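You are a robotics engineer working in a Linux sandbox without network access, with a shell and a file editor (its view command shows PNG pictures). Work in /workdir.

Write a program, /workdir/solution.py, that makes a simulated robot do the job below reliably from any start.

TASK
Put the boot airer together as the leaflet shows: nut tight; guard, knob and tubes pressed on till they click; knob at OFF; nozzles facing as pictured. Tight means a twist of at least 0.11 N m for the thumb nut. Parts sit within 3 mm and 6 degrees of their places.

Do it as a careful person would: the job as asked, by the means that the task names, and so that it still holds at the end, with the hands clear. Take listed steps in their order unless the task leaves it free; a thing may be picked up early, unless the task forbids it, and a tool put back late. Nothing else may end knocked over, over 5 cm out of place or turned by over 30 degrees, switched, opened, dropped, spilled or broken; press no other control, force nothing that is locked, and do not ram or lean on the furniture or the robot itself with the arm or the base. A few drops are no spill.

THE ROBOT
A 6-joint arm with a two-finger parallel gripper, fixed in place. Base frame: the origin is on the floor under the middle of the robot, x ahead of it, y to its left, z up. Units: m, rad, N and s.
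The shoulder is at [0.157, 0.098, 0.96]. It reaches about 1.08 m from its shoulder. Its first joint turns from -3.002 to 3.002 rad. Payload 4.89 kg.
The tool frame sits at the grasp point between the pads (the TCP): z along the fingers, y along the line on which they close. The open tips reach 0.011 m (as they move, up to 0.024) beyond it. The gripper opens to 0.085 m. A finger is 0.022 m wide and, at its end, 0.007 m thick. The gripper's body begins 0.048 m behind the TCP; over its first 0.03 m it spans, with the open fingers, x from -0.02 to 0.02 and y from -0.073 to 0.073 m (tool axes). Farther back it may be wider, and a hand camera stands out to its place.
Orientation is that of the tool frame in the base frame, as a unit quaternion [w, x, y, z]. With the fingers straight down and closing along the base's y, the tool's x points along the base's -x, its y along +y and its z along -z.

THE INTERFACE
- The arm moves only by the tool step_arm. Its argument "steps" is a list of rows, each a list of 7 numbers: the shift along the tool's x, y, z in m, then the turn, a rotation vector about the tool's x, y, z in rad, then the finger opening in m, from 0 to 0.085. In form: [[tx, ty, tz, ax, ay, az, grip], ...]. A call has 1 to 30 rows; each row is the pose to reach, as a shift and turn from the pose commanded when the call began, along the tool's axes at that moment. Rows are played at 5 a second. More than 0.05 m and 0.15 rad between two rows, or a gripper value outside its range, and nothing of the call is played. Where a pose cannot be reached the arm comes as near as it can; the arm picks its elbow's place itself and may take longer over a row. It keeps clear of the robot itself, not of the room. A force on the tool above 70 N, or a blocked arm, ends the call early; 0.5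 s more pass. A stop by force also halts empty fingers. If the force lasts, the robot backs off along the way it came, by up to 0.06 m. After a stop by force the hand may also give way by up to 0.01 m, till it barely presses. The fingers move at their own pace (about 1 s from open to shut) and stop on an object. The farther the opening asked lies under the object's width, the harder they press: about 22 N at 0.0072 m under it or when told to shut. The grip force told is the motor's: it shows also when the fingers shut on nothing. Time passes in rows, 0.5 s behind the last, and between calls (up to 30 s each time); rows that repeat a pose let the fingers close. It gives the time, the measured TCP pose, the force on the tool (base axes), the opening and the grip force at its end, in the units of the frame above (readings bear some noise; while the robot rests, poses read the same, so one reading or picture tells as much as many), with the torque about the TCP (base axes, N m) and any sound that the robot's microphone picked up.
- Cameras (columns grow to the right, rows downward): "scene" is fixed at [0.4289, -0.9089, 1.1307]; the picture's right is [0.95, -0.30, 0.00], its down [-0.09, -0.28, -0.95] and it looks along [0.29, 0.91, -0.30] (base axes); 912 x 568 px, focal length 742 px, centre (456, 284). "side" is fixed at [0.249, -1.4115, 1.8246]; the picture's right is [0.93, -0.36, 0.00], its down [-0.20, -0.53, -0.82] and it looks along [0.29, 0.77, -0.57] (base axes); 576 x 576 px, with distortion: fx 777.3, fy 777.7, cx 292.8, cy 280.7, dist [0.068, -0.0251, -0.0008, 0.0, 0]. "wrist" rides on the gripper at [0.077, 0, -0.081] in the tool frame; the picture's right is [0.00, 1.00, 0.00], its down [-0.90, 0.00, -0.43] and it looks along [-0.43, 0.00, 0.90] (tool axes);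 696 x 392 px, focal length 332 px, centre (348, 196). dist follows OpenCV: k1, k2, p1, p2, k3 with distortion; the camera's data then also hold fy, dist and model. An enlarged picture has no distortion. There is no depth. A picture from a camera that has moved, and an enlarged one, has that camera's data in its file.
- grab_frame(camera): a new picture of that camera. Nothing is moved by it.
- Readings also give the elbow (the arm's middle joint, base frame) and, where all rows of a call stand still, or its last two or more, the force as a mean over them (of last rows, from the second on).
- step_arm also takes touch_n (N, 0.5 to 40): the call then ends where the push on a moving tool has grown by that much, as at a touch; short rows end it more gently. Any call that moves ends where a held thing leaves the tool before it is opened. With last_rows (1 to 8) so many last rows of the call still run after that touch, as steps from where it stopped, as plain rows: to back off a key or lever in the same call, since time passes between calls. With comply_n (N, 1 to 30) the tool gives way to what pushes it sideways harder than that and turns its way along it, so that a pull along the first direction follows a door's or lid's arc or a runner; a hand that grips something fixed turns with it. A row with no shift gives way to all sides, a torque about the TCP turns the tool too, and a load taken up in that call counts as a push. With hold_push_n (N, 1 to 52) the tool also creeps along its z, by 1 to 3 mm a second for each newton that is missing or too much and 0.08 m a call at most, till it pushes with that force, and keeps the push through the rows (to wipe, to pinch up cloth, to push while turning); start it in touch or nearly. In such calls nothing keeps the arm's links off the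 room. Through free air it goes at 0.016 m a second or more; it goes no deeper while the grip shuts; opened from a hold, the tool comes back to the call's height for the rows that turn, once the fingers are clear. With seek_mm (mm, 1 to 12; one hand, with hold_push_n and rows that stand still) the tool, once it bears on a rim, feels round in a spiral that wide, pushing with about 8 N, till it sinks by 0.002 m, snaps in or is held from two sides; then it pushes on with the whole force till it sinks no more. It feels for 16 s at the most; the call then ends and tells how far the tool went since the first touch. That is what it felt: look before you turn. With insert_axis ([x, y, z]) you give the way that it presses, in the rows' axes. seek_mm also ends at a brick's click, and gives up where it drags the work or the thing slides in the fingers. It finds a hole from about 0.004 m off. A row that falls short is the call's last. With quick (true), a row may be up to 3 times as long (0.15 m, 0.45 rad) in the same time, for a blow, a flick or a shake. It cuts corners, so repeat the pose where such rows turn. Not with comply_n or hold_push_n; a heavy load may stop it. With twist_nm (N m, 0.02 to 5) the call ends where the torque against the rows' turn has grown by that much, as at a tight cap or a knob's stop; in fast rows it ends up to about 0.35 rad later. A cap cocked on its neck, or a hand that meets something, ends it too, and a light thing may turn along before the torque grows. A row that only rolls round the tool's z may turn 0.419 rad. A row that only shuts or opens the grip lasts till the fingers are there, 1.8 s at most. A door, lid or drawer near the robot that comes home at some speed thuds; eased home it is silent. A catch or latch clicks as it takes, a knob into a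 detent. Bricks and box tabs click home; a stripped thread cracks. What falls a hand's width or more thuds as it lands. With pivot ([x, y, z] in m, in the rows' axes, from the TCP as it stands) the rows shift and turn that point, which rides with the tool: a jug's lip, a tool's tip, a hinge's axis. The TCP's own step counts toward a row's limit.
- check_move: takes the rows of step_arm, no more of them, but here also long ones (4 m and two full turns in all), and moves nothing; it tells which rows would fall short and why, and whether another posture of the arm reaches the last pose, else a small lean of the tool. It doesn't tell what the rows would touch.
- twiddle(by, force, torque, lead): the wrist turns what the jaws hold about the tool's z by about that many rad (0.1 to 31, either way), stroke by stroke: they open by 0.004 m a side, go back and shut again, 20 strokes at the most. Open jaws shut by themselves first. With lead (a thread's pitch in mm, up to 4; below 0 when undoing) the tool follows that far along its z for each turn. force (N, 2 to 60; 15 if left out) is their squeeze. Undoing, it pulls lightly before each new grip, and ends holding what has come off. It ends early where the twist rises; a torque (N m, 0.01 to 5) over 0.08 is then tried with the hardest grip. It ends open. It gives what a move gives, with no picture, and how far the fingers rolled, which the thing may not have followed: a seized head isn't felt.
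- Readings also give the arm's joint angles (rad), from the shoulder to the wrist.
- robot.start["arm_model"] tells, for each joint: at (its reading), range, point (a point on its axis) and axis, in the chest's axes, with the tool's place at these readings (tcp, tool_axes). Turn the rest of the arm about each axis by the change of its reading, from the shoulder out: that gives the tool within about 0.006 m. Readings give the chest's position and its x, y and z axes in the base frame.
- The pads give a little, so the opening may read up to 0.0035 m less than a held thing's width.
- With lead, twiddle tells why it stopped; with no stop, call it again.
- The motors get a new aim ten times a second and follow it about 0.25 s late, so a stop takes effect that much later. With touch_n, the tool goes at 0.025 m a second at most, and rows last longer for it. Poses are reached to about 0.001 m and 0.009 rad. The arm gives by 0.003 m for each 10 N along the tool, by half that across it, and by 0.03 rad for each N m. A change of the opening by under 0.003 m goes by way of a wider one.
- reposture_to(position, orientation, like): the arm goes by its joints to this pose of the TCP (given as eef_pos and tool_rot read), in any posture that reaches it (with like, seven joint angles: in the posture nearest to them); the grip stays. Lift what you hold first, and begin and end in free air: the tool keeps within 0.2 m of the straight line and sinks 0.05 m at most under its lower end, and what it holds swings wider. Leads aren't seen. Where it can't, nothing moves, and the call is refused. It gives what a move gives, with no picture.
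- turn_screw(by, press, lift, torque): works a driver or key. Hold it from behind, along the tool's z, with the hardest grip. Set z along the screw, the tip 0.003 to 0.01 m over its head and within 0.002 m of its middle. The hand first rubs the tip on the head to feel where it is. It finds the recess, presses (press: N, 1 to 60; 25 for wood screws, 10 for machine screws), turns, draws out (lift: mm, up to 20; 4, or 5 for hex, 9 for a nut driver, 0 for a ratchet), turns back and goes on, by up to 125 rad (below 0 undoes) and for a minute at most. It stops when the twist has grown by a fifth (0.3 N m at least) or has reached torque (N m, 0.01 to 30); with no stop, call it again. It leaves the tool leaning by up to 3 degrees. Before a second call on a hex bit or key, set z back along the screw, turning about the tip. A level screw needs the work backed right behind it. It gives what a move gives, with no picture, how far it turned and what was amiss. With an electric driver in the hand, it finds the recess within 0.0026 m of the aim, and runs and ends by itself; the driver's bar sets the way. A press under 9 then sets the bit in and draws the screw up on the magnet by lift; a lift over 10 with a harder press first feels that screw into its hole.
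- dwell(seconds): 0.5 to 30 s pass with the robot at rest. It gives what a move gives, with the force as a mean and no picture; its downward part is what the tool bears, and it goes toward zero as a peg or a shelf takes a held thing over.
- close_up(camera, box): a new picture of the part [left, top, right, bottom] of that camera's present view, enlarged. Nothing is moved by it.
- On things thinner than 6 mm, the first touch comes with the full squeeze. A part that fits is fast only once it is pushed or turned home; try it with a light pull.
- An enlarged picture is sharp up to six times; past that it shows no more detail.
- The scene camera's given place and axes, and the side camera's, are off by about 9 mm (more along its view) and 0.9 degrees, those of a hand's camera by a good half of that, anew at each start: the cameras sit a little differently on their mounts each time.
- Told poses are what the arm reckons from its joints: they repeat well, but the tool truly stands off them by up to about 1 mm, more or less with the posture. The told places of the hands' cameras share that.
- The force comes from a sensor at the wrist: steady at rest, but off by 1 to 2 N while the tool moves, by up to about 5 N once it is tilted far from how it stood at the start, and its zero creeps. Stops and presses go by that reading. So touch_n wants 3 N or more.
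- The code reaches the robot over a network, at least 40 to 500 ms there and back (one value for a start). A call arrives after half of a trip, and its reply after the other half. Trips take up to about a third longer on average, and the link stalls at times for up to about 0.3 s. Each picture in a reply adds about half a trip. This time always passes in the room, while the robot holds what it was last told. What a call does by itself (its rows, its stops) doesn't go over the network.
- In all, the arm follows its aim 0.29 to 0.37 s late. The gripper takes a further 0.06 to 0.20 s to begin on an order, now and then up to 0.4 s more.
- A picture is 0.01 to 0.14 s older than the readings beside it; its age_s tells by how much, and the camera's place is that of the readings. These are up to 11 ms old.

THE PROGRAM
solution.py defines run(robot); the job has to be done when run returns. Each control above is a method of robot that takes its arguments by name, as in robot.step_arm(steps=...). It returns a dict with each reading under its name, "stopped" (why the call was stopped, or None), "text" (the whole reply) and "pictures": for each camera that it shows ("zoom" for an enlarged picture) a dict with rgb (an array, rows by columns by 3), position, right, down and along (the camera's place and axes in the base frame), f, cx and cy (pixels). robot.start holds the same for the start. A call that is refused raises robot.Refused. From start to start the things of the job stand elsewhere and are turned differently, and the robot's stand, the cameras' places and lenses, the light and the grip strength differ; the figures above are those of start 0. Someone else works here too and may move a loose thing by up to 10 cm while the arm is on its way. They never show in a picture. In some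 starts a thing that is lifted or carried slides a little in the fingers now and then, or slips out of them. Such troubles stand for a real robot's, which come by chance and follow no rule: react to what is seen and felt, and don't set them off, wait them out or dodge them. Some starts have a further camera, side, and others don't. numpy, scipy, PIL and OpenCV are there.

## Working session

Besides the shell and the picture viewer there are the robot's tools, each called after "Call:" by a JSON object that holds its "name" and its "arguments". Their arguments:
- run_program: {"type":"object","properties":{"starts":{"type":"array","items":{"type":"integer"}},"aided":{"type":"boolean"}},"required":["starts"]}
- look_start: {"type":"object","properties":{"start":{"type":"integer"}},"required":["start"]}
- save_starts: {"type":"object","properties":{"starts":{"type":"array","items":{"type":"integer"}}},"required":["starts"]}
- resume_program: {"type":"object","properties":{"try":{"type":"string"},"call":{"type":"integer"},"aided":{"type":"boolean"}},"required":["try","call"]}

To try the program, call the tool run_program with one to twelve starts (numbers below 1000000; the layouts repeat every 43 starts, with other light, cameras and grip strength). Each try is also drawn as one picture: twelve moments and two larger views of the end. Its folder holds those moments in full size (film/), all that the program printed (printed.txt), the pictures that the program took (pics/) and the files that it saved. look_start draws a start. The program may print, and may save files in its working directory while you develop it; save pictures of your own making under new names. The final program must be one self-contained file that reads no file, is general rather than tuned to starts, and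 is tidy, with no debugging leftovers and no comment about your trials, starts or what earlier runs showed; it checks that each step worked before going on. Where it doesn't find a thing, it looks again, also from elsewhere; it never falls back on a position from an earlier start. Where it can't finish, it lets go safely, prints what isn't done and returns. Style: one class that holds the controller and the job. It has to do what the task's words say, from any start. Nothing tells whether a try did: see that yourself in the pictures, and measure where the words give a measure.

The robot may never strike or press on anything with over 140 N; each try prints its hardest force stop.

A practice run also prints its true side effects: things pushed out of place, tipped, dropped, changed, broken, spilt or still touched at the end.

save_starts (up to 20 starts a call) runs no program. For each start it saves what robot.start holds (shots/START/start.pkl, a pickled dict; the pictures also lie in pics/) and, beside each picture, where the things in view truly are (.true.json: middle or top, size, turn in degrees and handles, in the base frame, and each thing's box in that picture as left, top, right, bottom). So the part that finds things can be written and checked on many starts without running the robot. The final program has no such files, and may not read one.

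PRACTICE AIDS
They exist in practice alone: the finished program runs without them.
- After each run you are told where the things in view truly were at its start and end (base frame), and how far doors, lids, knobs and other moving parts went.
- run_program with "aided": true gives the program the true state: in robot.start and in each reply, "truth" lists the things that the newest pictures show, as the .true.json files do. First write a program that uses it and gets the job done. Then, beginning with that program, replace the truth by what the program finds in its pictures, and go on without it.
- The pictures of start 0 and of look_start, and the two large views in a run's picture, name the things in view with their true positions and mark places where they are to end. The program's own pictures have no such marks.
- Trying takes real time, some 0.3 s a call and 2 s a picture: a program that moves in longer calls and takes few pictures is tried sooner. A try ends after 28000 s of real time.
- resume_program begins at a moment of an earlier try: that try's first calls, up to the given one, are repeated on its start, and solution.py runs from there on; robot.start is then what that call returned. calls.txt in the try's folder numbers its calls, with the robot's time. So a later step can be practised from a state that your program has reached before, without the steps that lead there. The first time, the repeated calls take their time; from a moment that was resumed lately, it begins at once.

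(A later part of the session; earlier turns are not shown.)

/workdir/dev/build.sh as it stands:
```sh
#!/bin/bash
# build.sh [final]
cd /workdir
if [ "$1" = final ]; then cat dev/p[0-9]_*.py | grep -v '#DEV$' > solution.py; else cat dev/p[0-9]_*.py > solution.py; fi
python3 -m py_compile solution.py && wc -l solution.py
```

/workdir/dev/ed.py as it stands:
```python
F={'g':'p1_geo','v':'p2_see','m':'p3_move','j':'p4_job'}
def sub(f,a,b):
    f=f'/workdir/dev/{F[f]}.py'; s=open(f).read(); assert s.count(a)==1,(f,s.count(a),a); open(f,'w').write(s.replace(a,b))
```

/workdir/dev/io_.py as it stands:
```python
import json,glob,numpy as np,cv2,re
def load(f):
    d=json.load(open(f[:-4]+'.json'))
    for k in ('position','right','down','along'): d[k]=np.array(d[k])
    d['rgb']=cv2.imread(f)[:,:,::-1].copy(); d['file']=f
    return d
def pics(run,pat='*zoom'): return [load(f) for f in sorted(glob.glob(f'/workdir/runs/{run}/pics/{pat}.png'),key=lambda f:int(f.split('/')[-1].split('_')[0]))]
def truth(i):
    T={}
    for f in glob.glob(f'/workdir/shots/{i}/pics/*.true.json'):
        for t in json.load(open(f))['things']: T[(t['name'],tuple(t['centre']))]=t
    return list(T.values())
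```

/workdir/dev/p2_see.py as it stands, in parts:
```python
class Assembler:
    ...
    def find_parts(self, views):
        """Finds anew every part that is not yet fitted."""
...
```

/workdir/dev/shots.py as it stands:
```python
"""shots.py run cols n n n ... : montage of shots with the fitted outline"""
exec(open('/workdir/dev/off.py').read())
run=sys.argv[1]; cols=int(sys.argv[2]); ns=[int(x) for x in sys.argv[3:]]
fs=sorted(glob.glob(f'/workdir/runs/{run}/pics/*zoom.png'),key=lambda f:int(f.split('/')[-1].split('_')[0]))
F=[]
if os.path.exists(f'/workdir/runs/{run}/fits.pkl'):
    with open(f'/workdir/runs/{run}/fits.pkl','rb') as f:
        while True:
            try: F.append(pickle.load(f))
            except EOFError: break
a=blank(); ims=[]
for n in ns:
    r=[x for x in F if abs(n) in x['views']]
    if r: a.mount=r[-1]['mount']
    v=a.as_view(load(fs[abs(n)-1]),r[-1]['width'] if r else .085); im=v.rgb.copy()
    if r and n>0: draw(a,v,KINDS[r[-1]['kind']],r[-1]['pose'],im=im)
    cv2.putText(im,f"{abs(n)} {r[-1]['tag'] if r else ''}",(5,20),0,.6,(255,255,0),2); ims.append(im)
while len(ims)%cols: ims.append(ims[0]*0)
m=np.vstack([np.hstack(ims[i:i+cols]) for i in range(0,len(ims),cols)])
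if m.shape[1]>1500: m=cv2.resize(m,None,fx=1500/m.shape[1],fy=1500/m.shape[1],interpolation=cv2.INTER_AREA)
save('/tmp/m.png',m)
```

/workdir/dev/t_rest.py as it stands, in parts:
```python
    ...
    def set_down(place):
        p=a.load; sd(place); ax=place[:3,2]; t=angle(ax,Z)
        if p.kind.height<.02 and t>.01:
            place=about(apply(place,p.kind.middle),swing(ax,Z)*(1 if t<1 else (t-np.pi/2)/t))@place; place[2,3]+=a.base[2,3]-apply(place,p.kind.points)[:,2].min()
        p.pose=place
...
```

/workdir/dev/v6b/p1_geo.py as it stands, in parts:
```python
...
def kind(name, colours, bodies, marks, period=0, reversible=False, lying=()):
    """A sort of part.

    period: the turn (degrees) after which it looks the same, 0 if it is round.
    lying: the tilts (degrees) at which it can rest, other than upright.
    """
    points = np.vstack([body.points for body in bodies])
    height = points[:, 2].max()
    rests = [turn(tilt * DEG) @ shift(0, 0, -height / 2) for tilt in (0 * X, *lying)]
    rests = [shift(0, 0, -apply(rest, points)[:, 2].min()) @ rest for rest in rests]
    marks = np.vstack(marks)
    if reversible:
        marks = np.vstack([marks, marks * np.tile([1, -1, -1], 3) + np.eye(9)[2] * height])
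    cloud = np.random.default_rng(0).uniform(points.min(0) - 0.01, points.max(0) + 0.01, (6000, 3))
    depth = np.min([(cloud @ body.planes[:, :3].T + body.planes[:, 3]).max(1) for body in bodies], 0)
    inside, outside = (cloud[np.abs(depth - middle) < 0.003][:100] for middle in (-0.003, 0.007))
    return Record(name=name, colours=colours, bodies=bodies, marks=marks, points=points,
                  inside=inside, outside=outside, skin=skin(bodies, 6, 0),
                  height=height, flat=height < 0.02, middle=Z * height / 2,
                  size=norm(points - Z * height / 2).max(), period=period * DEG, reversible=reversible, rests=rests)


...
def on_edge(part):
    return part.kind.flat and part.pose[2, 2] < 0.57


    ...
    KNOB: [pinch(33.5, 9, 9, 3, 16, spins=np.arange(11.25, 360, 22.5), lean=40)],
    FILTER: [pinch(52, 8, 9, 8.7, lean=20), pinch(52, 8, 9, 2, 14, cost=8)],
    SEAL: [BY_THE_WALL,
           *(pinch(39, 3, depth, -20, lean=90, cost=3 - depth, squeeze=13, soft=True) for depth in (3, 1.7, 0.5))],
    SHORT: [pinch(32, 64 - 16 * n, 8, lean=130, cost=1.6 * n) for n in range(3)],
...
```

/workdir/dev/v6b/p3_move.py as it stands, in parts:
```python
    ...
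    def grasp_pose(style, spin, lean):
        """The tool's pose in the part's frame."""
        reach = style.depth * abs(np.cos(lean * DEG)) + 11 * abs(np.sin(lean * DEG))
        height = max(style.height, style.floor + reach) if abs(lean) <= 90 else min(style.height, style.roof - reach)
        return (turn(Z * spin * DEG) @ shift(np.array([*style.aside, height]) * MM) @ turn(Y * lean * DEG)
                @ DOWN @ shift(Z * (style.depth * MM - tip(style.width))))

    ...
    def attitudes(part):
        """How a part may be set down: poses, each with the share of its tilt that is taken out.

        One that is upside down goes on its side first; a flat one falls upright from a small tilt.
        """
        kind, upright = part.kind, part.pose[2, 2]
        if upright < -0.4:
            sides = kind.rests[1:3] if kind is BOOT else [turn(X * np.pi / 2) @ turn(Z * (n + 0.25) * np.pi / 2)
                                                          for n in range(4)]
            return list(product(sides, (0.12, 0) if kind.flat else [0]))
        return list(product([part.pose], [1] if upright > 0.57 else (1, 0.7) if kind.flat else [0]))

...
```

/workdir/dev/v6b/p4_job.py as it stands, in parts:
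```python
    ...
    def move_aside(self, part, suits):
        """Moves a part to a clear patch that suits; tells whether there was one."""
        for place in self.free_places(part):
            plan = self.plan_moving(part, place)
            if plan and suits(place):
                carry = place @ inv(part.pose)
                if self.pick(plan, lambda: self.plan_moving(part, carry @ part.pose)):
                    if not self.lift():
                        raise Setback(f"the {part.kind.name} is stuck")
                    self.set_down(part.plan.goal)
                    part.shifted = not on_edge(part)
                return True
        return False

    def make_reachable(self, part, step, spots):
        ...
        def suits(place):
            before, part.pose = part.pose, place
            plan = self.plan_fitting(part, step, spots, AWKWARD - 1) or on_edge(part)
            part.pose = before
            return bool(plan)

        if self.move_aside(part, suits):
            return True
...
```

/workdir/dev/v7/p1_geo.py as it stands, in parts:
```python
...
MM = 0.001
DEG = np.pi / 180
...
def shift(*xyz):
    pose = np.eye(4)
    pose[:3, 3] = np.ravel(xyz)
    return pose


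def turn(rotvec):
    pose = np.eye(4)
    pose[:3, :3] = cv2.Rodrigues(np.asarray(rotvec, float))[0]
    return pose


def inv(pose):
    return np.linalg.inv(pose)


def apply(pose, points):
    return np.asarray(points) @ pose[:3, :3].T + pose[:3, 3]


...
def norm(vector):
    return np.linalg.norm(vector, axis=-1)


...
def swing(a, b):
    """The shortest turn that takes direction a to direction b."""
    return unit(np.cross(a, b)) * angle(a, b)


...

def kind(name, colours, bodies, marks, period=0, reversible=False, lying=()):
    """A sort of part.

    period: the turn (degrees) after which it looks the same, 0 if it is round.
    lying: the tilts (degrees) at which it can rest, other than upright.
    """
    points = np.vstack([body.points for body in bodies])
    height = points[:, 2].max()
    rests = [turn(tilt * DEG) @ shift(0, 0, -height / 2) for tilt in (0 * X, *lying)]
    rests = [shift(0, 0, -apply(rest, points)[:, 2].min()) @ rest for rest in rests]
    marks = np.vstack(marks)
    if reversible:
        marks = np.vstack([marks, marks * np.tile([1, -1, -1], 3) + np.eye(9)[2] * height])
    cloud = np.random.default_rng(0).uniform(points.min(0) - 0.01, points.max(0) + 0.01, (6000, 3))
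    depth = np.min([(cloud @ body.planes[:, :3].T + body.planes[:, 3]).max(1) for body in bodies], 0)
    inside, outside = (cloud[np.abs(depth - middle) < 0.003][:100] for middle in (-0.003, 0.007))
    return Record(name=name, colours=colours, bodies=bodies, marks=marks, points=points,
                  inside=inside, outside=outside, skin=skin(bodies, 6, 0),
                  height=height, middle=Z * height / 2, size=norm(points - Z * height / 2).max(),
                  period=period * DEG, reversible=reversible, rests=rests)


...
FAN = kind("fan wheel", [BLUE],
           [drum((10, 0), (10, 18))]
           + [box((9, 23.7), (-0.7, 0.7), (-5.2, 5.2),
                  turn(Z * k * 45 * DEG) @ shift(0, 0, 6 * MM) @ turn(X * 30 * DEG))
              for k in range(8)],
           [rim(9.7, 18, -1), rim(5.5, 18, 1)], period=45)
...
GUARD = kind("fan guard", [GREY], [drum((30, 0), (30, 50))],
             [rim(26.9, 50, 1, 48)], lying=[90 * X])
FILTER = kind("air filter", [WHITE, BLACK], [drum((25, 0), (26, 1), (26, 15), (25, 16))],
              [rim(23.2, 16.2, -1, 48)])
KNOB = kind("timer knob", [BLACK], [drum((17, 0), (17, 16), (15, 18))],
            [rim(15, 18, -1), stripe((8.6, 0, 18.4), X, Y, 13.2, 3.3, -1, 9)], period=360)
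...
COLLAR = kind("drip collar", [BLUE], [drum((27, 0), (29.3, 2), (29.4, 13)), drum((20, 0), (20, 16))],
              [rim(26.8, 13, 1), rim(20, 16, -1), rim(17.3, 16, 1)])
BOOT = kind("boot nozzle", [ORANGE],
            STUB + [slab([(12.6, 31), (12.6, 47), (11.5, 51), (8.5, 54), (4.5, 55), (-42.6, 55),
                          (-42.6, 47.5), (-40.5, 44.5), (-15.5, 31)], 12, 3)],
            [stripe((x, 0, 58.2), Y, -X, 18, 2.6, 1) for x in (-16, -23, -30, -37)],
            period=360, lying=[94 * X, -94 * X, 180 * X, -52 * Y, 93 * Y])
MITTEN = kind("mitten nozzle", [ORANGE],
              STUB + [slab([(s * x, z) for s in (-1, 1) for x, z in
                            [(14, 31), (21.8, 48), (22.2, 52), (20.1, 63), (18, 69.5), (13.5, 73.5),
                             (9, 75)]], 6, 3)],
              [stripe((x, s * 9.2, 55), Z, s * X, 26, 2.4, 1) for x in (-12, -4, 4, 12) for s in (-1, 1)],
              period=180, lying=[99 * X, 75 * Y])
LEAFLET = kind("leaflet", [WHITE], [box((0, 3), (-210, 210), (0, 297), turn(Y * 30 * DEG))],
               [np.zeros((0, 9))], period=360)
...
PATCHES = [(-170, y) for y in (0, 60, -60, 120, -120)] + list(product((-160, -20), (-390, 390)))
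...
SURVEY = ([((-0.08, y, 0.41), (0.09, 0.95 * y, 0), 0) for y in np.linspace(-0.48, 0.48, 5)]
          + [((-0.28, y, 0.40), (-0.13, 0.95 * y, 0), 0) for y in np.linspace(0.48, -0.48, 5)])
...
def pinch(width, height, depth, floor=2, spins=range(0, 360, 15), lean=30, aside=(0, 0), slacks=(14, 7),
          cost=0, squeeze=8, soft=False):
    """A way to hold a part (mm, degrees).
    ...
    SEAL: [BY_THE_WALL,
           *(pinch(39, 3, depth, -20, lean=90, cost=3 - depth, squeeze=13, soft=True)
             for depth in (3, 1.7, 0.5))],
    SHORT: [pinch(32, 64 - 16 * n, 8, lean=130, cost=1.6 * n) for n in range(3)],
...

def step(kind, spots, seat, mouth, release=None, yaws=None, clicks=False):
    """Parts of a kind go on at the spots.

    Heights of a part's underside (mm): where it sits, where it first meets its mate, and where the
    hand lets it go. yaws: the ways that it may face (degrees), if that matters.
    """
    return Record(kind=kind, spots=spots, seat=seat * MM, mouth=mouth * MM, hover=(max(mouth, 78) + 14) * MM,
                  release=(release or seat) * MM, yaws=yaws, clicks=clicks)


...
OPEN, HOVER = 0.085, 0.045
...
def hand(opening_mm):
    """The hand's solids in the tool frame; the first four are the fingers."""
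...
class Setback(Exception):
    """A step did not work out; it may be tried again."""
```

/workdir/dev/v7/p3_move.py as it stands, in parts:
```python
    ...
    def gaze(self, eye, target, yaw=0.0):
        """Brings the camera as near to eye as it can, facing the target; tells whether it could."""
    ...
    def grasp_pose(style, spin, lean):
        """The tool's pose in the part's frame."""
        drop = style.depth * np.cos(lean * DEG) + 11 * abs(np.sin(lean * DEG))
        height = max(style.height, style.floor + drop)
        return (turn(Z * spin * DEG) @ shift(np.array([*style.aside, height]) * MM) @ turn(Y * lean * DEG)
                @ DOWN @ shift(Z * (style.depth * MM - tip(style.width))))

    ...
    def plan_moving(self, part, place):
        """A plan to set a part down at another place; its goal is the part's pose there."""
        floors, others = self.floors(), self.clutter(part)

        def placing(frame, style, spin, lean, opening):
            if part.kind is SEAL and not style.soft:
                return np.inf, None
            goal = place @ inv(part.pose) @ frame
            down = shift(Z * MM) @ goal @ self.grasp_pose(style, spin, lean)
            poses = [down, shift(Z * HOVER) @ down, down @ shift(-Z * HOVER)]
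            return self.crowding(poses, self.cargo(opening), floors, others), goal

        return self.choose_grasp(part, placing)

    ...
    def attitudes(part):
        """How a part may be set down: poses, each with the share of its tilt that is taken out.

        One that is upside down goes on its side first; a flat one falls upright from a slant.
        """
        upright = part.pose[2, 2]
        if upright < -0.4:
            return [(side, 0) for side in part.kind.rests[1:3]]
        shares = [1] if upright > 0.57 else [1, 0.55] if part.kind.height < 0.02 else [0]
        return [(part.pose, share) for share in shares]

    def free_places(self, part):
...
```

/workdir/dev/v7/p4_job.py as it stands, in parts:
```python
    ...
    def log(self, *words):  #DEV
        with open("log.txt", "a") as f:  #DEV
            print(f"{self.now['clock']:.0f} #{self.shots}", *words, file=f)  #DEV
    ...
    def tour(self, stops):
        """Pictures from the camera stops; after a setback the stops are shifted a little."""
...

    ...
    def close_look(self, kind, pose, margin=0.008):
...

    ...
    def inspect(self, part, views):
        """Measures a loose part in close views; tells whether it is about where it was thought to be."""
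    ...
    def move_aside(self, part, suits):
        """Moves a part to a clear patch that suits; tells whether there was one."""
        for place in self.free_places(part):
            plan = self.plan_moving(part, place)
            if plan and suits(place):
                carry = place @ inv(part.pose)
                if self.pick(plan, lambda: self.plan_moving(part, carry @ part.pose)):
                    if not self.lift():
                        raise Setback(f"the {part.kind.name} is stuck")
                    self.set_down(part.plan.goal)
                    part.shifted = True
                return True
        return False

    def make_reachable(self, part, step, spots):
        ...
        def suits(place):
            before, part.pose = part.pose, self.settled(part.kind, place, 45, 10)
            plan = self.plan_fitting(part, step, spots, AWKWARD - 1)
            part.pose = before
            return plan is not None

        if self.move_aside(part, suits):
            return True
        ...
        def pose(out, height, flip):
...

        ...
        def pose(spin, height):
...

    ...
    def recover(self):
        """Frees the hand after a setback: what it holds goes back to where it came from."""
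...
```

```bash
cd /workdir; cat dev/rows.sh; cat dev/off.py | head -60; grep -n outline_mask dev/*.py | head
```

```text
#!/bin/bash
# rows.sh cols "run n n n" "run n n n" ... -> /tmp/m.png
c=$1; shift; i=0; rm -f /tmp/row_*.png
for a in "$@"; do set -- $a; r=$1; shift; python3 /workdir/dev/shots.py $r $c "$@"; cp /tmp/m.png /tmp/row_$i.png; i=$((i+1)); done
python3 -c "
from PIL import Image
import numpy as np,glob
Image.fromarray(np.vstack([np.array(Image.open(f)) for f in sorted(glob.glob('/tmp/row_*.png'))])).save('/tmp/m.png')"
import sys,os,pickle; sys.path.insert(0,'/workdir/dev')
from io_ import *
_src=''.join(open(f).read() for f in sorted(glob.glob('/workdir/dev/p[0-9]_*.py')))
open('/tmp/_sol.py','w').write(_src); exec(compile(_src,'/tmp/_sol.py','exec'))
np.set_printoptions(precision=4, suppress=True, linewidth=170)
KINDS={k.name:k for k in (FAN,NUT,GUARD,FILTER,KNOB,SEAL,SHORT,LONG,COLLAR,BOOT,MITTEN)}
def blank():
    a=Assembler.__new__(Assembler); a.mount=np.eye(4); a.camera=CAMERA; a.cast=np.ones(3,np.float32); a.parts=[]; a.log=lambda *x:None; a.load=None; return a
def setup(runs):
    a=blank(); V=[a.as_view(p,0.085) for r in runs for p in pics(r)]
    bs=[a.spot_base(v) for v in V]; print('spot',''.join('x' if b is not None else '.' for b in bs))
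    a.base=[b for b in bs if b is not None][0]; ok=a.solve_mount(V); a.learn_cast(V); a.board=a.base.copy()
    print(ok,a.base[:3,3],rotvec(a.base),a.mount[:3,3],rotvec(a.mount),a.cast)
    return a,V
def ortho(a,V,z,res=0.001,xr=(-0.32,0.5),yr=(-0.65,0.65)):
    x=np.arange(*xr,res);y=np.arange(*yr,res); P=apply(a.base,np.stack([*np.meshgrid(x,y,indexing='ij'),np.full((len(x),len(y)),z)],-1))
    out=[]
    for v in V:
        q=a.project(v,P); m=1-cv2.dilate(a.outline_mask(v,v.fingers,v.tool),np.ones((5,5),np.uint8))
        ok=a.framed(v,q)&(a.sample(m,q)>0); im=a.sample(v.rgb,q).astype(np.float32); im[~ok]=np.nan; out.append(im)
    return np.nan_to_num(np.nanmean(out,0)).astype(np.uint8)
def save(f,im): cv2.imwrite(f,np.ascontiguousarray(im[:,:,::-1]))
import io,contextlib,time
STARTS=[0,1,2,3,4,6,7,12,13,17,18,19]
def quiet(s,run='011'):
    with contextlib.redirect_stdout(io.StringIO()): return setup([f'{run}_start{s}'])
def draw(a,v,k,P,hiders=[],im=None,sc=1,col=(0,255,0)):
    if im is None: im=cv2.resize(v.rgb,None,fx=sc,fy=sc,interpolation=cv2.INTER_CUBIC)
    p,n,m,_=a.contour(v,k,P,hiders)
    for q,mm in zip((a.project(v,p)+.5)*sc-.5,m): cv2.circle(im,tuple((q*16).round().astype(int)),20,(255,0,255) if mm else col,-1,cv2.LINE_AA,4)
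    return im
def desc(a,k,P):
    L=inv(a.base)@P; return f"{(apply(L,k.middle)*1000).round(1)} tilt {angle(L[:3,2],Z)/DEG:.1f} yaw {np.arctan2(L[1,0],L[0,0])/DEG:.1f}"
def world(s,run='011'):
    a,V=quiet(s,run); a.load=None; L=a.find_leaflet(V[6:11]); a.L=L
    a.leaflet=moved(L,LEAFLET_STAND) if L is not None else moved(a.board,LEAFLET_ZONE)
    a.find_parts(V[:16]); return a,V
def compare(a,T):
    off=a.base[:3,3]-[t for t in T if t['name']=='heater base'][0]['centre']+[0,0,.043]; out=[]
    for p in a.parts:
        c=apply(p.pose,(p.kind.points.min(0)+p.kind.points.max(0))/2); tt=[t for t in T if t['name']==p.kind.name]; tilt=angle(p.pose[:3,2],Z)/DEG
        t=min(tt,key=lambda t:norm(c-off-t['centre'])) if tt else None
        if t and 'tube' not in p.kind.name:
            e=norm(c-off-t['centre'])*1000; de=tilt-t.get('tilt',tilt)
            if e>2 or abs(de)>5 or p.quality<.7: out.append(f'{p.kind.name} q{p.quality:.2f} e{e:.1f} dt{de:.0f}')
        elif tilt>5 or p.quality<.75: out.append(f'{p.kind.name} q{p.quality:.2f} t{tilt:.0f}')
    return out
dev/off.py:19:        q=a.project(v,P); m=1-cv2.dilate(a.outline_mask(v,v.fingers,v.tool),np.ones((5,5),np.uint8))
```

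```bash
cd /workdir; export OMP_NUM_THREADS=1; cat dev/shots.py; bash dev/rows.sh 4 "028_start72 -33 -39 -41 -42" "028_start72 -45 46 47 -48" "028_start70 -32 -33 -34 -35"; cat dev/t_base.py dev/t_surveys.py
```

```text
"""shots.py run cols n n n ... : montage of shots with the fitted outline"""
exec(open('/workdir/dev/off.py').read())
run=sys.argv[1]; cols=int(sys.argv[2]); ns=[int(x) for x in sys.argv[3:]]
fs=sorted(glob.glob(f'/workdir/runs/{run}/pics/*zoom.png'),key=lambda f:int(f.split('/')[-1].split('_')[0]))
F=[]
if os.path.exists(f'/workdir/runs/{run}/fits.pkl'):
    with open(f'/workdir/runs/{run}/fits.pkl','rb') as f:
        while True:
            try: F.append(pickle.load(f))
            except EOFError: break
a=blank(); ims=[]
for n in ns:
    r=[x for x in F if abs(n) in x['views']]
    if r: a.mount=r[-1]['mount']
    v=a.as_view(load(fs[abs(n)-1]),r[-1]['width'] if r else .085); im=v.rgb.copy()
    if r and n>0: draw(a,v,KINDS[r[-1]['kind']],r[-1]['pose'],im=im)
    cv2.putText(im,f"{abs(n)} {r[-1]['tag'] if r else ''}",(5,20),0,.6,(255,255,0),2); ims.append(im)
while len(ims)%cols: ims.append(ims[0]*0)
m=np.vstack([np.hstack(ims[i:i+cols]) for i in range(0,len(ims),cols)])
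if m.shape[1]>1500: m=cv2.resize(m,None,fx=1500/m.shape[1],fy=1500/m.shape[1],interpolation=cv2.INTER_AREA)
save('/tmp/m.png',m)
exec(open('/workdir/dev/off.py').read())
import re
def fits(run):
    F=[]
    with open(f'/workdir/runs/{run}/fits.pkl','rb') as f:
        while True:
            try: F.append(pickle.load(f))
            except EOFError: return F
def scene(run):
    fs=sorted(glob.glob(f'/workdir/runs/{run}/pics/*zoom.png'),key=lambda f:int(f.split('/')[-1].split('_')[0]))
    F=fits(run); r=F[0]; a=blank()
    for k in 'base board mount cast white'.split(): setattr(a,k,r[k])
    a.leaflet=[solid(p) for p in r['leaflet']]
    ends=sorted({int(m) for m in re.findall(r'#(\d+) found',open(f'/workdir/runs/{run}/log.txt').read())})
    def views(e): return [a.as_view(load(f),.085) for f in fs[e-10:e]]
    def parts(e):
        r=([x for x in F if x['views'][-1]>e] or F[-1:])[0]
        return [Record(kind=KINDS[n],pose=p,seat=s) for n,p,s in r['parts']]
    return a,ends,views,parts
if __name__=='__main__':
  for run in sys.argv[1:]:
    a,ends,views,parts=scene(run)
    for e in ends[:5]:
        a.parts=parts(e); V=views(e); t=time.time()
        p,q=a.fit(CASING,a.base,V,a.clutter(),6,(5,5,.1,.1,.1,3))
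        print(run,e,round(q,2),a.tell(p,a.base),round(rotvec(inv(a.base)@p)[2]/DEG,2),f'{time.time()-t:.1f}s')
  save('/tmp/m.png',np.vstack([np.hstack([draw(a,V[i],CASING,p,a.clutter()) for i in r]) for r in ((2,3),(7,8))]))
# re-runs find_parts on stored surveys: t_surveys.py first|all pattern...
__name__='x'
exec(open('/workdir/dev/t_base.py').read())
W=pickle.load(open('/workdir/dev/worlds2.pkl','rb')) if os.path.exists('/workdir/dev/worlds2.pkl') else {}
for pat in sys.argv[2:]:
  for run in sorted(glob.glob(f'/workdir/runs/{pat}')):
    r=os.path.basename(run); a,_,views,parts=scene(r); a.doubt=0
    fs=sorted(glob.glob(f'{run}/pics/*zoom.png'),key=lambda f:int(f.split('/')[-1].split('_')[0]))
    ends=sorted({int(m) for m in re.findall(r'#(\d+) base',open(run+'/log.txt').read())})
    for e in ends[:1 if sys.argv[1]=='first' else 4]:
        a.parts=parts(e) if e!=ends[0] else []; V=views(e) if e!=ends[0] else [a.as_view(load(f),.085) for f in fs[:e]]
        t=time.time(); a.find_parts(V)
        if e==ends[0]: W[int(r.split('start')[1])%43]=(a.base,[b.points for b in a.leaflet],[(p.kind.name,p.pose) for p in a.parts])
        miss=[k.name for k,n in STOCK for _ in range(n-sum(p.kind is k for p in a.parts))]
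        print(r,e,f'{time.time()-t:.0f}s','MISSING %s'%miss if miss else '',[f'{p.kind.name} q{p.quality:.2f} t{angle(p.pose[:3,2],Z)/DEG:.0f}' for p in a.parts if not p.seat and (p.quality<.6 or p.pose[2,2]<.8)],flush=True)
pickle.dump(W,open('/workdir/dev/worlds2.pkl','wb'))
```

View /tmp/m.png

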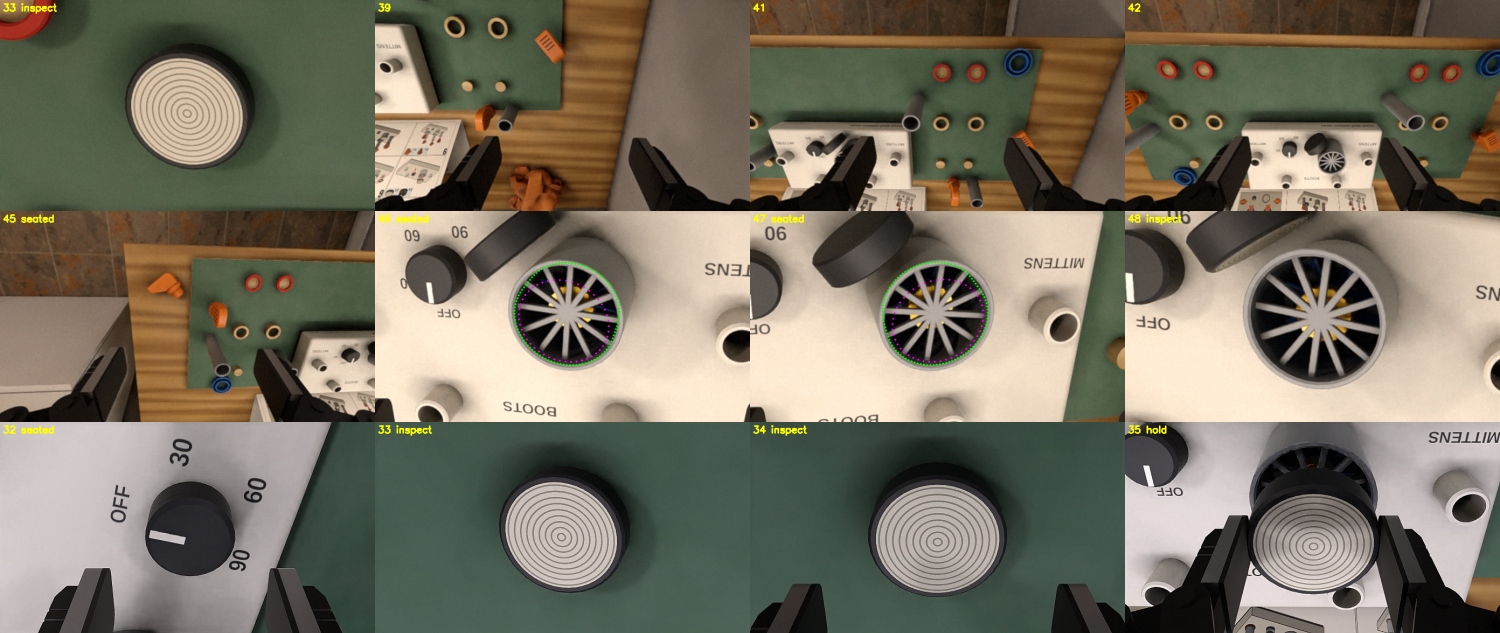

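```bash
cd /workdir; export OMP_NUM_THREADS=1
python3 - <<'E'
exec(open('/workdir/dev/ed.py').read())
s=open('dev/p1_geo.py').read(); o=open('dev/v6b/p1_geo.py').read()
a,b='def kind(','def step('
s=s[:s.index(a)]+o[o.index(a):o.index(b)]+s[s.index(b):]
open('dev/p1_geo.py','w').write(s)
sub('g','''squeeze=13, soft=True) for depth in (3, 1.7, 0.5))],''','''squeeze=13, soft=True)
             for depth in (3, 1.7, 0.5))],''')
sub('g','''height=height, flat=height < 0.02, middle=Z * height / 2,
                  size=norm(points - Z * height / 2).max(), period=period * DEG, reversible=reversible, rests=rests)''','''height=height, middle=Z * height / 2, size=norm(points - Z * height / 2).max(),
                  flat=height < 0.02, period=period * DEG, reversible=reversible, rests=rests)''')
sub('m','''        drop = style.depth * np.cos(lean * DEG) + 11 * abs(np.sin(lean * DEG))
        height = max(style.height, style.floor + drop)
''','''        reach = style.depth * abs(np.cos(lean * DEG)) + 11 * abs(np.sin(lean * DEG))
        height = (max(style.height, style.floor + reach) if abs(lean) <= 90
                  else min(style.height, style.roof - reach))
''')
sub('m','''        upright = part.pose[2, 2]
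        if upright < -0.4:
            return [(side, 0) for side in part.kind.rests[1:3]]
        shares = [1] if upright > 0.57 else [1, 0.55] if part.kind.height < 0.02 else [0]
        return [(part.pose, share) for share in shares]
''','''        kind, upright = part.kind, part.pose[2, 2]
        if upright < -0.4:
            sides = [rest for rest in kind.rests if abs(rest[1, 2]) > 0.9]
            return list(product(sides, (0, -0.11) if kind not in NOZZLES else [0]))
        return list(product([part.pose], [1] if upright > 0.57 else (1, 0.55) if kind.flat else [0]))
''')
sub('g','LEAFLET = kind(','NOZZLES = (BOOT, MITTEN)\nLEAFLET = kind(')
sub('m','''            goal = place @ inv(part.pose) @ frame
            down = shift(Z * MM) @ goal @ self.grasp_pose(style, spin, lean)
''','''            goal, grasp = place @ inv(part.pose) @ frame, self.grasp_pose(style, spin, lean)
            if part.kind not in NOZZLES and abs(goal[2, 2]) < 0.9:
                goal = goal @ turn(swing(grasp[:3, 2] * [1, 1, 0], goal[2, :3] * [-1, -1, 0]))
            down = shift(Z * MM) @ goal @ grasp
''')
sub('m','''"""A plan to set a part down at another place; its goal is the part's pose there."""''','''"""A plan to set a part down at a place; its goal is the part's pose there, rolled to suit the hand."""''')
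sub('j','part.shifted = True','part.shifted = not on_edge(part)')
sub('j','AWKWARD - 1)\n','AWKWARD - 1) or on_edge(part)\n')
sub('j','return plan is not None\n\n        if self.move_aside','return bool(plan)\n\n        if self.move_aside')
E
sed -i 's/p.kind.height<.02/p.kind.flat/' dev/t_rest.py
bash dev/build.sh; for k in 'timer knob' 'air filter' 'drip collar' 'fan guard'; do V=1 timeout 130 python3 dev/t_rest.py "$k" 3 2; done
```

```text
1695 solution.py
   2 r0.87 [ 224.7 -381.5   -0.8] tilt 180.0 yaw 20.5 ['23.6 (0, 191.25, 150, 48) aside', '18.6 (0, 191.25, 100, 48) aside', '1.6 (0, 258.75, 0, 48) ((-46, -52), 0)']
   2 r0.77 [ 142.1 -217.7   -0.8] tilt 180.0 yaw -178.1 ['24.0 (0, 281.25, 140, 48) aside', '16.4 (0, 281.25, 60, 48) aside', '0.8 (0, 326.25, 0, 48) ((-46, -52), 0)']
   2 r1.07 [240.2 460.5  -0.8] tilt 180.0 yaw -69.3 ['the timer knob cannot be taken']
timer knob 2 3/6s 3/7s X/1s
   2 r0.87 [ 224.7 -381.5   -1.8] tilt 180.0 yaw 20.5 ['31.6 (1, 180.0, 150, 66) aside', '21.2 (0, 345.0, 40, 59) aside', '0.5 (0, 0.0, 0, 66) ((-40, 40), 0)']
   2 r0.77 [ 142.1 -217.7   -1.8] tilt 180.0 yaw -178.1 ['37.5 (1, 315.0, -140, 59) aside', '20.5 (0, 15.0, 40, 59) aside', '0.5 (0, 345.0, 0, 66) ((-40, 40), 15)']
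   2 r1.07 [240.2 460.5  -1.8] tilt 180.0 yaw -69.3 ['the air filter cannot be taken']
air filter 2 3/6s 3/9s X/2s
   2 r0.87 [ 224.7 -381.5   -1.8] tilt 180.0 yaw 20.5 ['23.6 (0, 180.0, 150, 72) aside', '16.2 (0, 0.0, 60, 72) aside', '0.0 (0, 0.0, 0, 72) ((50, -62), 0)']
   2 r0.77 [ 142.1 -217.7   -1.8] tilt 180.0 yaw -178.1 ['24.3 (0, 45.0, 150, 72) aside', '16.3 (0, 0.0, 60, 72) aside', '0.0 (0, 0.0, 0, 72) ((50, -62), 0)']
   2 r1.07 [240.2 460.5  -1.8] tilt 180.0 yaw -69.3 ['the drip collar cannot be taken']
drip collar 2 3/13s 3/9s X/1s
   2 r0.87 [ 224.7 -381.5   15.2] tilt 180.0 yaw 20.5 ['14.4 (0, 285.0, -130, 74) aside', '7.8 (0, 0.0, 70, 74) ((-40, 40), 285)']
   2 r0.77 [ 142.1 -217.7   15.2] tilt 180.0 yaw -178.1 ['19.0 (0, 90.0, 130, 66) aside', '7.6 (0, 0.0, 70, 74) ((-40, 40), 45)']
   2 r1.07 [240.2 460.5  15.2] tilt 180.0 yaw -69.3 ['the fan guard cannot be taken']
fan guard 2 2/4s 2/3s X/1s
```

```bash
cd /workdir; export OMP_NUM_THREADS=1; python3 - <<'E'
exec(open('/workdir/dev/ed.py').read())
sub('g','[pinch(52, 8, 9, 8.7, lean=20), pinch(52, 8, 9, 2, 14, cost=8)]','[pinch(52, 8, 9, 8.7, lean=20, cost=2), pinch(52, 8, 9, 2, 14)]')
E
cat > dev/hook.py <<'E'
def hook(self):
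    import pickle
    base_patches = list(PATCHES)
    todo = [p for p in self.parts if p.kind in (FAN, GUARD, KNOB, FILTER, COLLAR)]
    for stage in (1, 2):
        for part in todo:
            here = apply(inv(self.board) @ part.pose, part.kind.middle)[:2] / MM
            PATCHES[:] = ([tuple(here)] if -235 < here[0] < 85 and abs(here[1]) < 425 else []) + base_patches + [(-150, 200), (-150, -200), (-150, 280), (-150, -280)]
            if stage == 1:
                self.attitudes = lambda p: [(p.kind.rests[1], s) for s in (0, 0.11)]
            else:
                self.attitudes = lambda p: [(turn(swing(p.pose[:3, 2], -Z) * s) @ p.pose, 0) for s in (0.999, 0.6)]
            try:
                self.log("HOOK", stage, part.kind.name, self.move_aside(part, lambda place: True))
                views = [self.close_look(part.kind, part.pose, 0.02)]
                self.opening = OPEN
                middle = apply(part.pose, part.kind.middle)
                self.gaze(middle + (-0.09, 0.03, 0.19), middle)
                views.append(self.close_look(part.kind, part.pose, 0.02))
                self.inspect(part, views)
            except Setback as e:
                self.log("SETBACK", e)
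                with suppress(Setback):
                    self.recover()
        parts = self.parts
        self.doubt = 1
        self.find_parts(self.tour(SURVEY))
        self.doubt, self.parts = 0, parts
        pickle.dump((self.shots, self.robot.grab_frame(camera="scene").get("truth")), open(f"truth{stage}.pkl", "wb"))
    raise Setback("hook end")
E
bash dev/build.sh
```

```text
1695 solution.py
```

Call:
{"name": "run_program", "arguments": {"starts": [72,70,91,93], "aided": true}}

```text
start 72: the program ran to its end; ended at 511 s after 188 calls; force stops 0; side effects: none; picture: runs/029_start72/film.png
truly, at the start (base frame, m): heater base middle [0.775, 0.035, 0.793], turned -90.0 degrees; fan wheel middle [0.523, 0.104, 0.759], turned 74.0 degrees; air filter middle [0.611, -0.132, 0.758], turned 100.0 degrees; seal ring middle [0.563, 0.345, 0.761], turned -90.0 degrees; boot nozzle middle [0.717, 0.464, 0.779], turned -50.0 degrees; drip collar middle [0.54, 0.432, 0.758], turned 152.0 degrees; seal ring middle [0.563, -0.275, 0.761], turned -90.0 degrees; boot nozzle middle [0.58, -0.47, 0.757], turned -141.0 degrees; drip collar middle [0.861, -0.315, 0.758], turned 83.0 degrees; seal ring middle [0.563, 0.27, 0.761], turned -90.0 degrees; mitten nozzle middle [0.877, 0.308, 0.789], turned -3.0 degrees; seal ring middle [0.563, -0.2, 0.761], turned -90.0 degrees; mitten nozzle middle [0.624, -0.357, 0.789], turned -2.0 degrees; thumb nut middle [0.626, 0.333, 0.755], turned 132.0 degrees; fan guard middle [0.587, -0.034, 0.775], turned -4.0 degrees; timer knob middle [0.505, -0.057, 0.756], turned -111.0 degrees
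truly, at the end (base frame, m): heater base middle [0.775, 0.035, 0.793], turned -90.0 degrees; fan wheel middle [0.596, -0.241, 0.759], turned 21.0 degrees; air filter middle [0.591, -0.147, 0.758], turned -44.0 degrees; seal ring middle [0.563, 0.345, 0.761], turned -90.0 degrees; boot nozzle middle [0.717, 0.464, 0.779], turned -50.0 degrees; drip collar middle [0.538, 0.437, 0.779], turned 164.0 degrees; seal ring middle [0.563, -0.275, 0.761], turned -90.0 degrees; boot nozzle middle [0.58, -0.47, 0.757], turned -141.0 degrees; drip collar middle [0.643, 0.1, 0.758], turned 0.0 degrees; seal ring middle [0.563, 0.27, 0.761], turned -90.0 degrees; mitten nozzle middle [0.877, 0.308, 0.789], turned -3.0 degrees; seal ring middle [0.563, -0.2, 0.761], turned -90.0 degrees; mitten nozzle middle [0.624, -0.357, 0.789], turned -2.0 degrees; thumb nut middle [0.626, 0.333, 0.755], turned 132.0 degrees; fan guard middle [0.638, -0.051, 0.775], turned -4.0 degrees; timer knob middle [0.615, 0.431, 0.767], turned 178.0 degrees
Stopped: hook end.
Not fitted: 1 fan wheel, 1 thumb nut, 1 fan guard, 1 timer knob, 1 air filter, 4 seal ring, 2 short tube, 2 long tube, 2 drip collar, 2 mitten nozzle, 2 boot nozzle.

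start 70: the program ran to its end; ended at 624 s after 259 calls; force stops 0; side effects: none; picture: runs/029_start70/film.png
truly, at the start (base frame, m): heater base middle [0.625, 0.035, 0.793], turned -90.0 degrees; fan wheel middle [0.479, 0.088, 0.759], turned 1.0 degrees; air filter middle [0.417, -0.054, 0.758], turned -22.0 degrees; seal ring middle [0.413, 0.345, 0.761], turned -90.0 degrees; boot nozzle middle [0.547, 0.467, 0.779], turned -21.0 degrees; drip collar middle [0.661, 0.387, 0.758], turned -123.0 degrees; seal ring middle [0.413, -0.275, 0.761], turned -90.0 degrees; boot nozzle middle [0.535, -0.377, 0.779], turned -69.0 degrees; drip collar middle [0.431, -0.439, 0.753], turned 14.0 degrees; seal ring middle [0.413, 0.27, 0.761], turned -90.0 degrees; mitten nozzle middle [0.438, 0.427, 0.789], turned 145.0 degrees; seal ring middle [0.413, -0.2, 0.761], turned -90.0 degrees; mitten nozzle middle [0.719, -0.254, 0.789], turned -9.0 degrees; thumb nut middle [0.422, -0.129, 0.755], turned -64.0 degrees; fan guard middle [0.397, 0.077, 0.775], turned 47.0 degrees; timer knob middle [0.355, -0.271, 0.756], turned 166.0 degrees
truly, at the end (base frame, m): heater base middle [0.625, 0.035, 0.793], turned -90.0 degrees; fan wheel middle [0.441, -0.367, 0.759], turned 27.0 degrees; air filter middle [0.404, -0.049, 0.758], turned 27.0 degrees; seal ring middle [0.413, 0.345, 0.761], turned -90.0 degrees; boot nozzle middle [0.547, 0.467, 0.779], turned -21.0 degrees; drip collar middle [0.613, 0.418, 0.758], turned 7.0 degrees; seal ring middle [0.413, -0.275, 0.761], turned -90.0 degrees; boot nozzle middle [0.535, -0.377, 0.779], turned -69.0 degrees; drip collar middle [0.507, 0.308, 0.758], turned -91.0 degrees; seal ring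 middle [0.413, 0.27, 0.761], turned -90.0 degrees; mitten nozzle middle [0.438, 0.427, 0.789], turned 145.0 degrees; seal ring middle [0.413, -0.2, 0.761], turned -90.0 degrees; mitten nozzle middle [0.719, -0.254, 0.789], turned -10.0 degrees; thumb nut middle [0.422, -0.129, 0.755], turned -64.0 degrees; fan guard middle [0.372, 0.077, 0.775], turned 137.0 degrees; timer knob middle [0.449, 0.155, 0.759], turned -88.0 degrees
Stopped: hook end.
Not fitted: 1 fan wheel, 1 thumb nut, 1 fan guard, 1 timer knob, 1 air filter, 4 seal ring, 2 short tube, 2 long tube, 2 drip collar, 2 mitten nozzle, 2 boot nozzle.

start 91: the program crashed; ended at 403 s after 135 calls; force stops 0; side effects: bd filter on the floor; picture: runs/029_start91/film.png
truly, at the start (base frame, m): heater base middle [0.625, -0.015, 0.793], turned -90.0 degrees; fan wheel middle [0.628, 0.309, 0.759], turned 84.0 degrees; air filter middle [0.417, -0.08, 0.758], turned 163.0 degrees; seal ring middle [0.413, 0.295, 0.761], turned -90.0 degrees; boot nozzle middle [0.55, 0.191, 0.779], turned 111.0 degrees; drip collar middle [0.378, 0.406, 0.758], turned -12.0 degrees; seal ring middle [0.413, -0.325, 0.761], turned -90.0 degrees; boot nozzle middle [0.72, -0.239, 0.779], turned -8.0 degrees; drip collar middle [0.546, -0.438, 0.758], turned -13.0 degrees; seal ring middle [0.413, 0.22, 0.761], turned -90.0 degrees; mitten nozzle middle [0.719, 0.215, 0.789], turned -91.0 degrees; seal ring middle [0.413, -0.25, 0.761], turned -90.0 degrees; mitten nozzle middle [0.496, -0.254, 0.789], turned -113.0 degrees; thumb nut middle [0.49, 0.246, 0.755], turned 163.0 degrees; fan guard middle [0.48, 0.044, 0.775], turned -172.0 degrees; timer knob middle [0.375, -0.192, 0.759], turned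 9.0 degrees
truly, at the end (base frame, m): heater base middle [0.625, -0.015, 0.793], turned -90.0 degrees; fan wheel middle [0.448, -0.111, 0.759], turned 31.0 degrees; air filter middle [0.212, -2.386, 0.026], turned -89.0 degrees; seal ring middle [0.413, 0.295, 0.761], turned -90.0 degrees; boot nozzle middle [0.55, 0.191, 0.779], turned 111.0 degrees; drip collar middle [0.606, 0.413, 0.758], turned -102.0 degrees; seal ring middle [0.413, -0.325, 0.761], turned -90.0 degrees; boot nozzle middle [0.72, -0.239, 0.779], turned -8.0 degrees; drip collar middle [0.481, 0.388, 0.758], turned -176.0 degrees; seal ring middle [0.407, 0.222, 0.761], turned -93.0 degrees; mitten nozzle middle [0.719, 0.215, 0.789], turned -91.0 degrees; seal ring middle [0.413, -0.25, 0.761], turned -90.0 degrees; mitten nozzle middle [0.496, -0.254, 0.789], turned -113.0 degrees; thumb nut middle [0.49, 0.246, 0.755], turned 163.0 degrees; fan guard middle [0.458, 0.043, 0.78], turned 146.0 degrees; timer knob middle [0.503, 0.188, 0.767], turned 168.0 degrees
Traceback (most recent call last):
  File "solution.py", line 1695, in run
    Assembler(robot).work()
    ~~~~~~~~~~~~~~~~~~~~~^^
  File "solution.py", line 1683, in work
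    if os.path.exists("/workdir/dev/hook.py"): exec(open("/workdir/dev/hook.py").read(), globals()); hook(self)  #DEV
                                                                                                     ~~~~^^^^^^
  File "<string>", line 27, in hook
  File "solution.py", line 845, in find_parts
    pose, quality = self.match(kind, guess, views, self.obstacles())
                    ~~~~~~~~~~^^^^^^^^^^^^^^^^^^^^^^^^^^^^^^^^^^^^^^
  File "solution.py", line 787, in match
    hiders = self.in_the_way(bodies, views, middle, kind.size)
  File "solution.py", line 709, in in_the_way
    hit = np.min([crossing(bodies, view.pose[:3, 3], point[None], radius)[0] for view in views], 0)
ValueError: zero-size array to reduction operation minimum which has no identity

start 93: the program crashed; ended at 110 s after 47 calls; force stops 0; side effects: none; picture: runs/029_start93/film.png
truly, at the start (base frame, m): heater base middle [0.727, 0.19, 0.793], turned -90.0 degrees; fan wheel middle [0.594, 0.434, 0.759], turned 0.0 degrees; air filter middle [0.524, 0.026, 0.758], turned -99.0 degrees; seal ring middle [0.514, 0.499, 0.761], turned -90.0 degrees; boot nozzle middle [0.686, 0.413, 0.779], turned 174.0 degrees; drip collar middle [0.694, 0.622, 0.758], turned -167.0 degrees; seal ring middle [0.516, -0.121, 0.761], turned -90.0 degrees; boot nozzle middle [0.832, -0.181, 0.779], turned -28.0 degrees; drip collar middle [0.51, -0.279, 0.754], turned -4.0 degrees; seal ring middle [0.514, 0.424, 0.761], turned -90.0 degrees; mitten nozzle middle [0.578, 0.656, 0.779], turned 110.0 degrees; seal ring middle [0.516, -0.046, 0.761], turned -90.0 degrees; mitten nozzle middle [0.696, -0.066, 0.789], turned 109.0 degrees; thumb nut middle [0.466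, 0.46, 0.755], turned -66.0 degrees; fan guard middle [0.566, 0.152, 0.775], turned -118.0 degrees; timer knob middle [0.672, -0.187, 0.759], turned -36.0 degrees
truly, at the end (base frame, m): heater base middle [0.727, 0.19, 0.793], turned -90.0 degrees; fan wheel middle [0.594, 0.434, 0.759], turned 0.0 degrees; air filter middle [0.524, 0.026, 0.758], turned -99.0 degrees; seal ring middle [0.514, 0.499, 0.761], turned -90.0 degrees; boot nozzle middle [0.686, 0.413, 0.779], turned 174.0 degrees; drip collar middle [0.694, 0.622, 0.758], turned -167.0 degrees; seal ring middle [0.516, -0.121, 0.761], turned -90.0 degrees; boot nozzle middle [0.832, -0.181, 0.779], turned -28.0 degrees; drip collar middle [0.51, -0.279, 0.754], turned -4.0 degrees; seal ring middle [0.514, 0.424, 0.761], turned -90.0 degrees; mitten nozzle middle [0.578, 0.656, 0.779], turned 110.0 degrees; seal ring middle [0.516, -0.046, 0.761], turned -90.0 degrees; mitten nozzle middle [0.696, -0.066, 0.789], turned 109.0 degrees; thumb nut middle [0.466, 0.46, 0.755], turned -66.0 degrees; fan guard middle [0.566, 0.161, 0.779], turned -71.0 degrees; timer knob middle [0.672, -0.187, 0.759], turned -36.0 degrees
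Traceback (most recent call last):
  File "solution.py", line 1695, in run
    Assembler(robot).work()
    ~~~~~~~~~~~~~~~~~~~~~^^
  File "solution.py", line 1683, in work
    if os.path.exists("/workdir/dev/hook.py"): exec(open("/workdir/dev/hook.py").read(), globals()); hook(self)  #DEV
                                                                                                     ~~~~^^^^^^
  File "<string>", line 27, in hook
  File "solution.py", line 845, in find_parts
    pose, quality = self.match(kind, guess, views, self.obstacles())
                    ~~~~~~~~~~^^^^^^^^^^^^^^^^^^^^^^^^^^^^^^^^^^^^^^
  File "solution.py", line 787, in match
    hiders = self.in_the_way(bodies, views, middle, kind.size)
  File "solution.py", line 709, in in_the_way
    hit = np.min([crossing(bodies, view.pose[:3, 3], point[None], radius)[0] for view in views], 0)
ValueError: zero-size array to reduction operation minimum which has no identity
```

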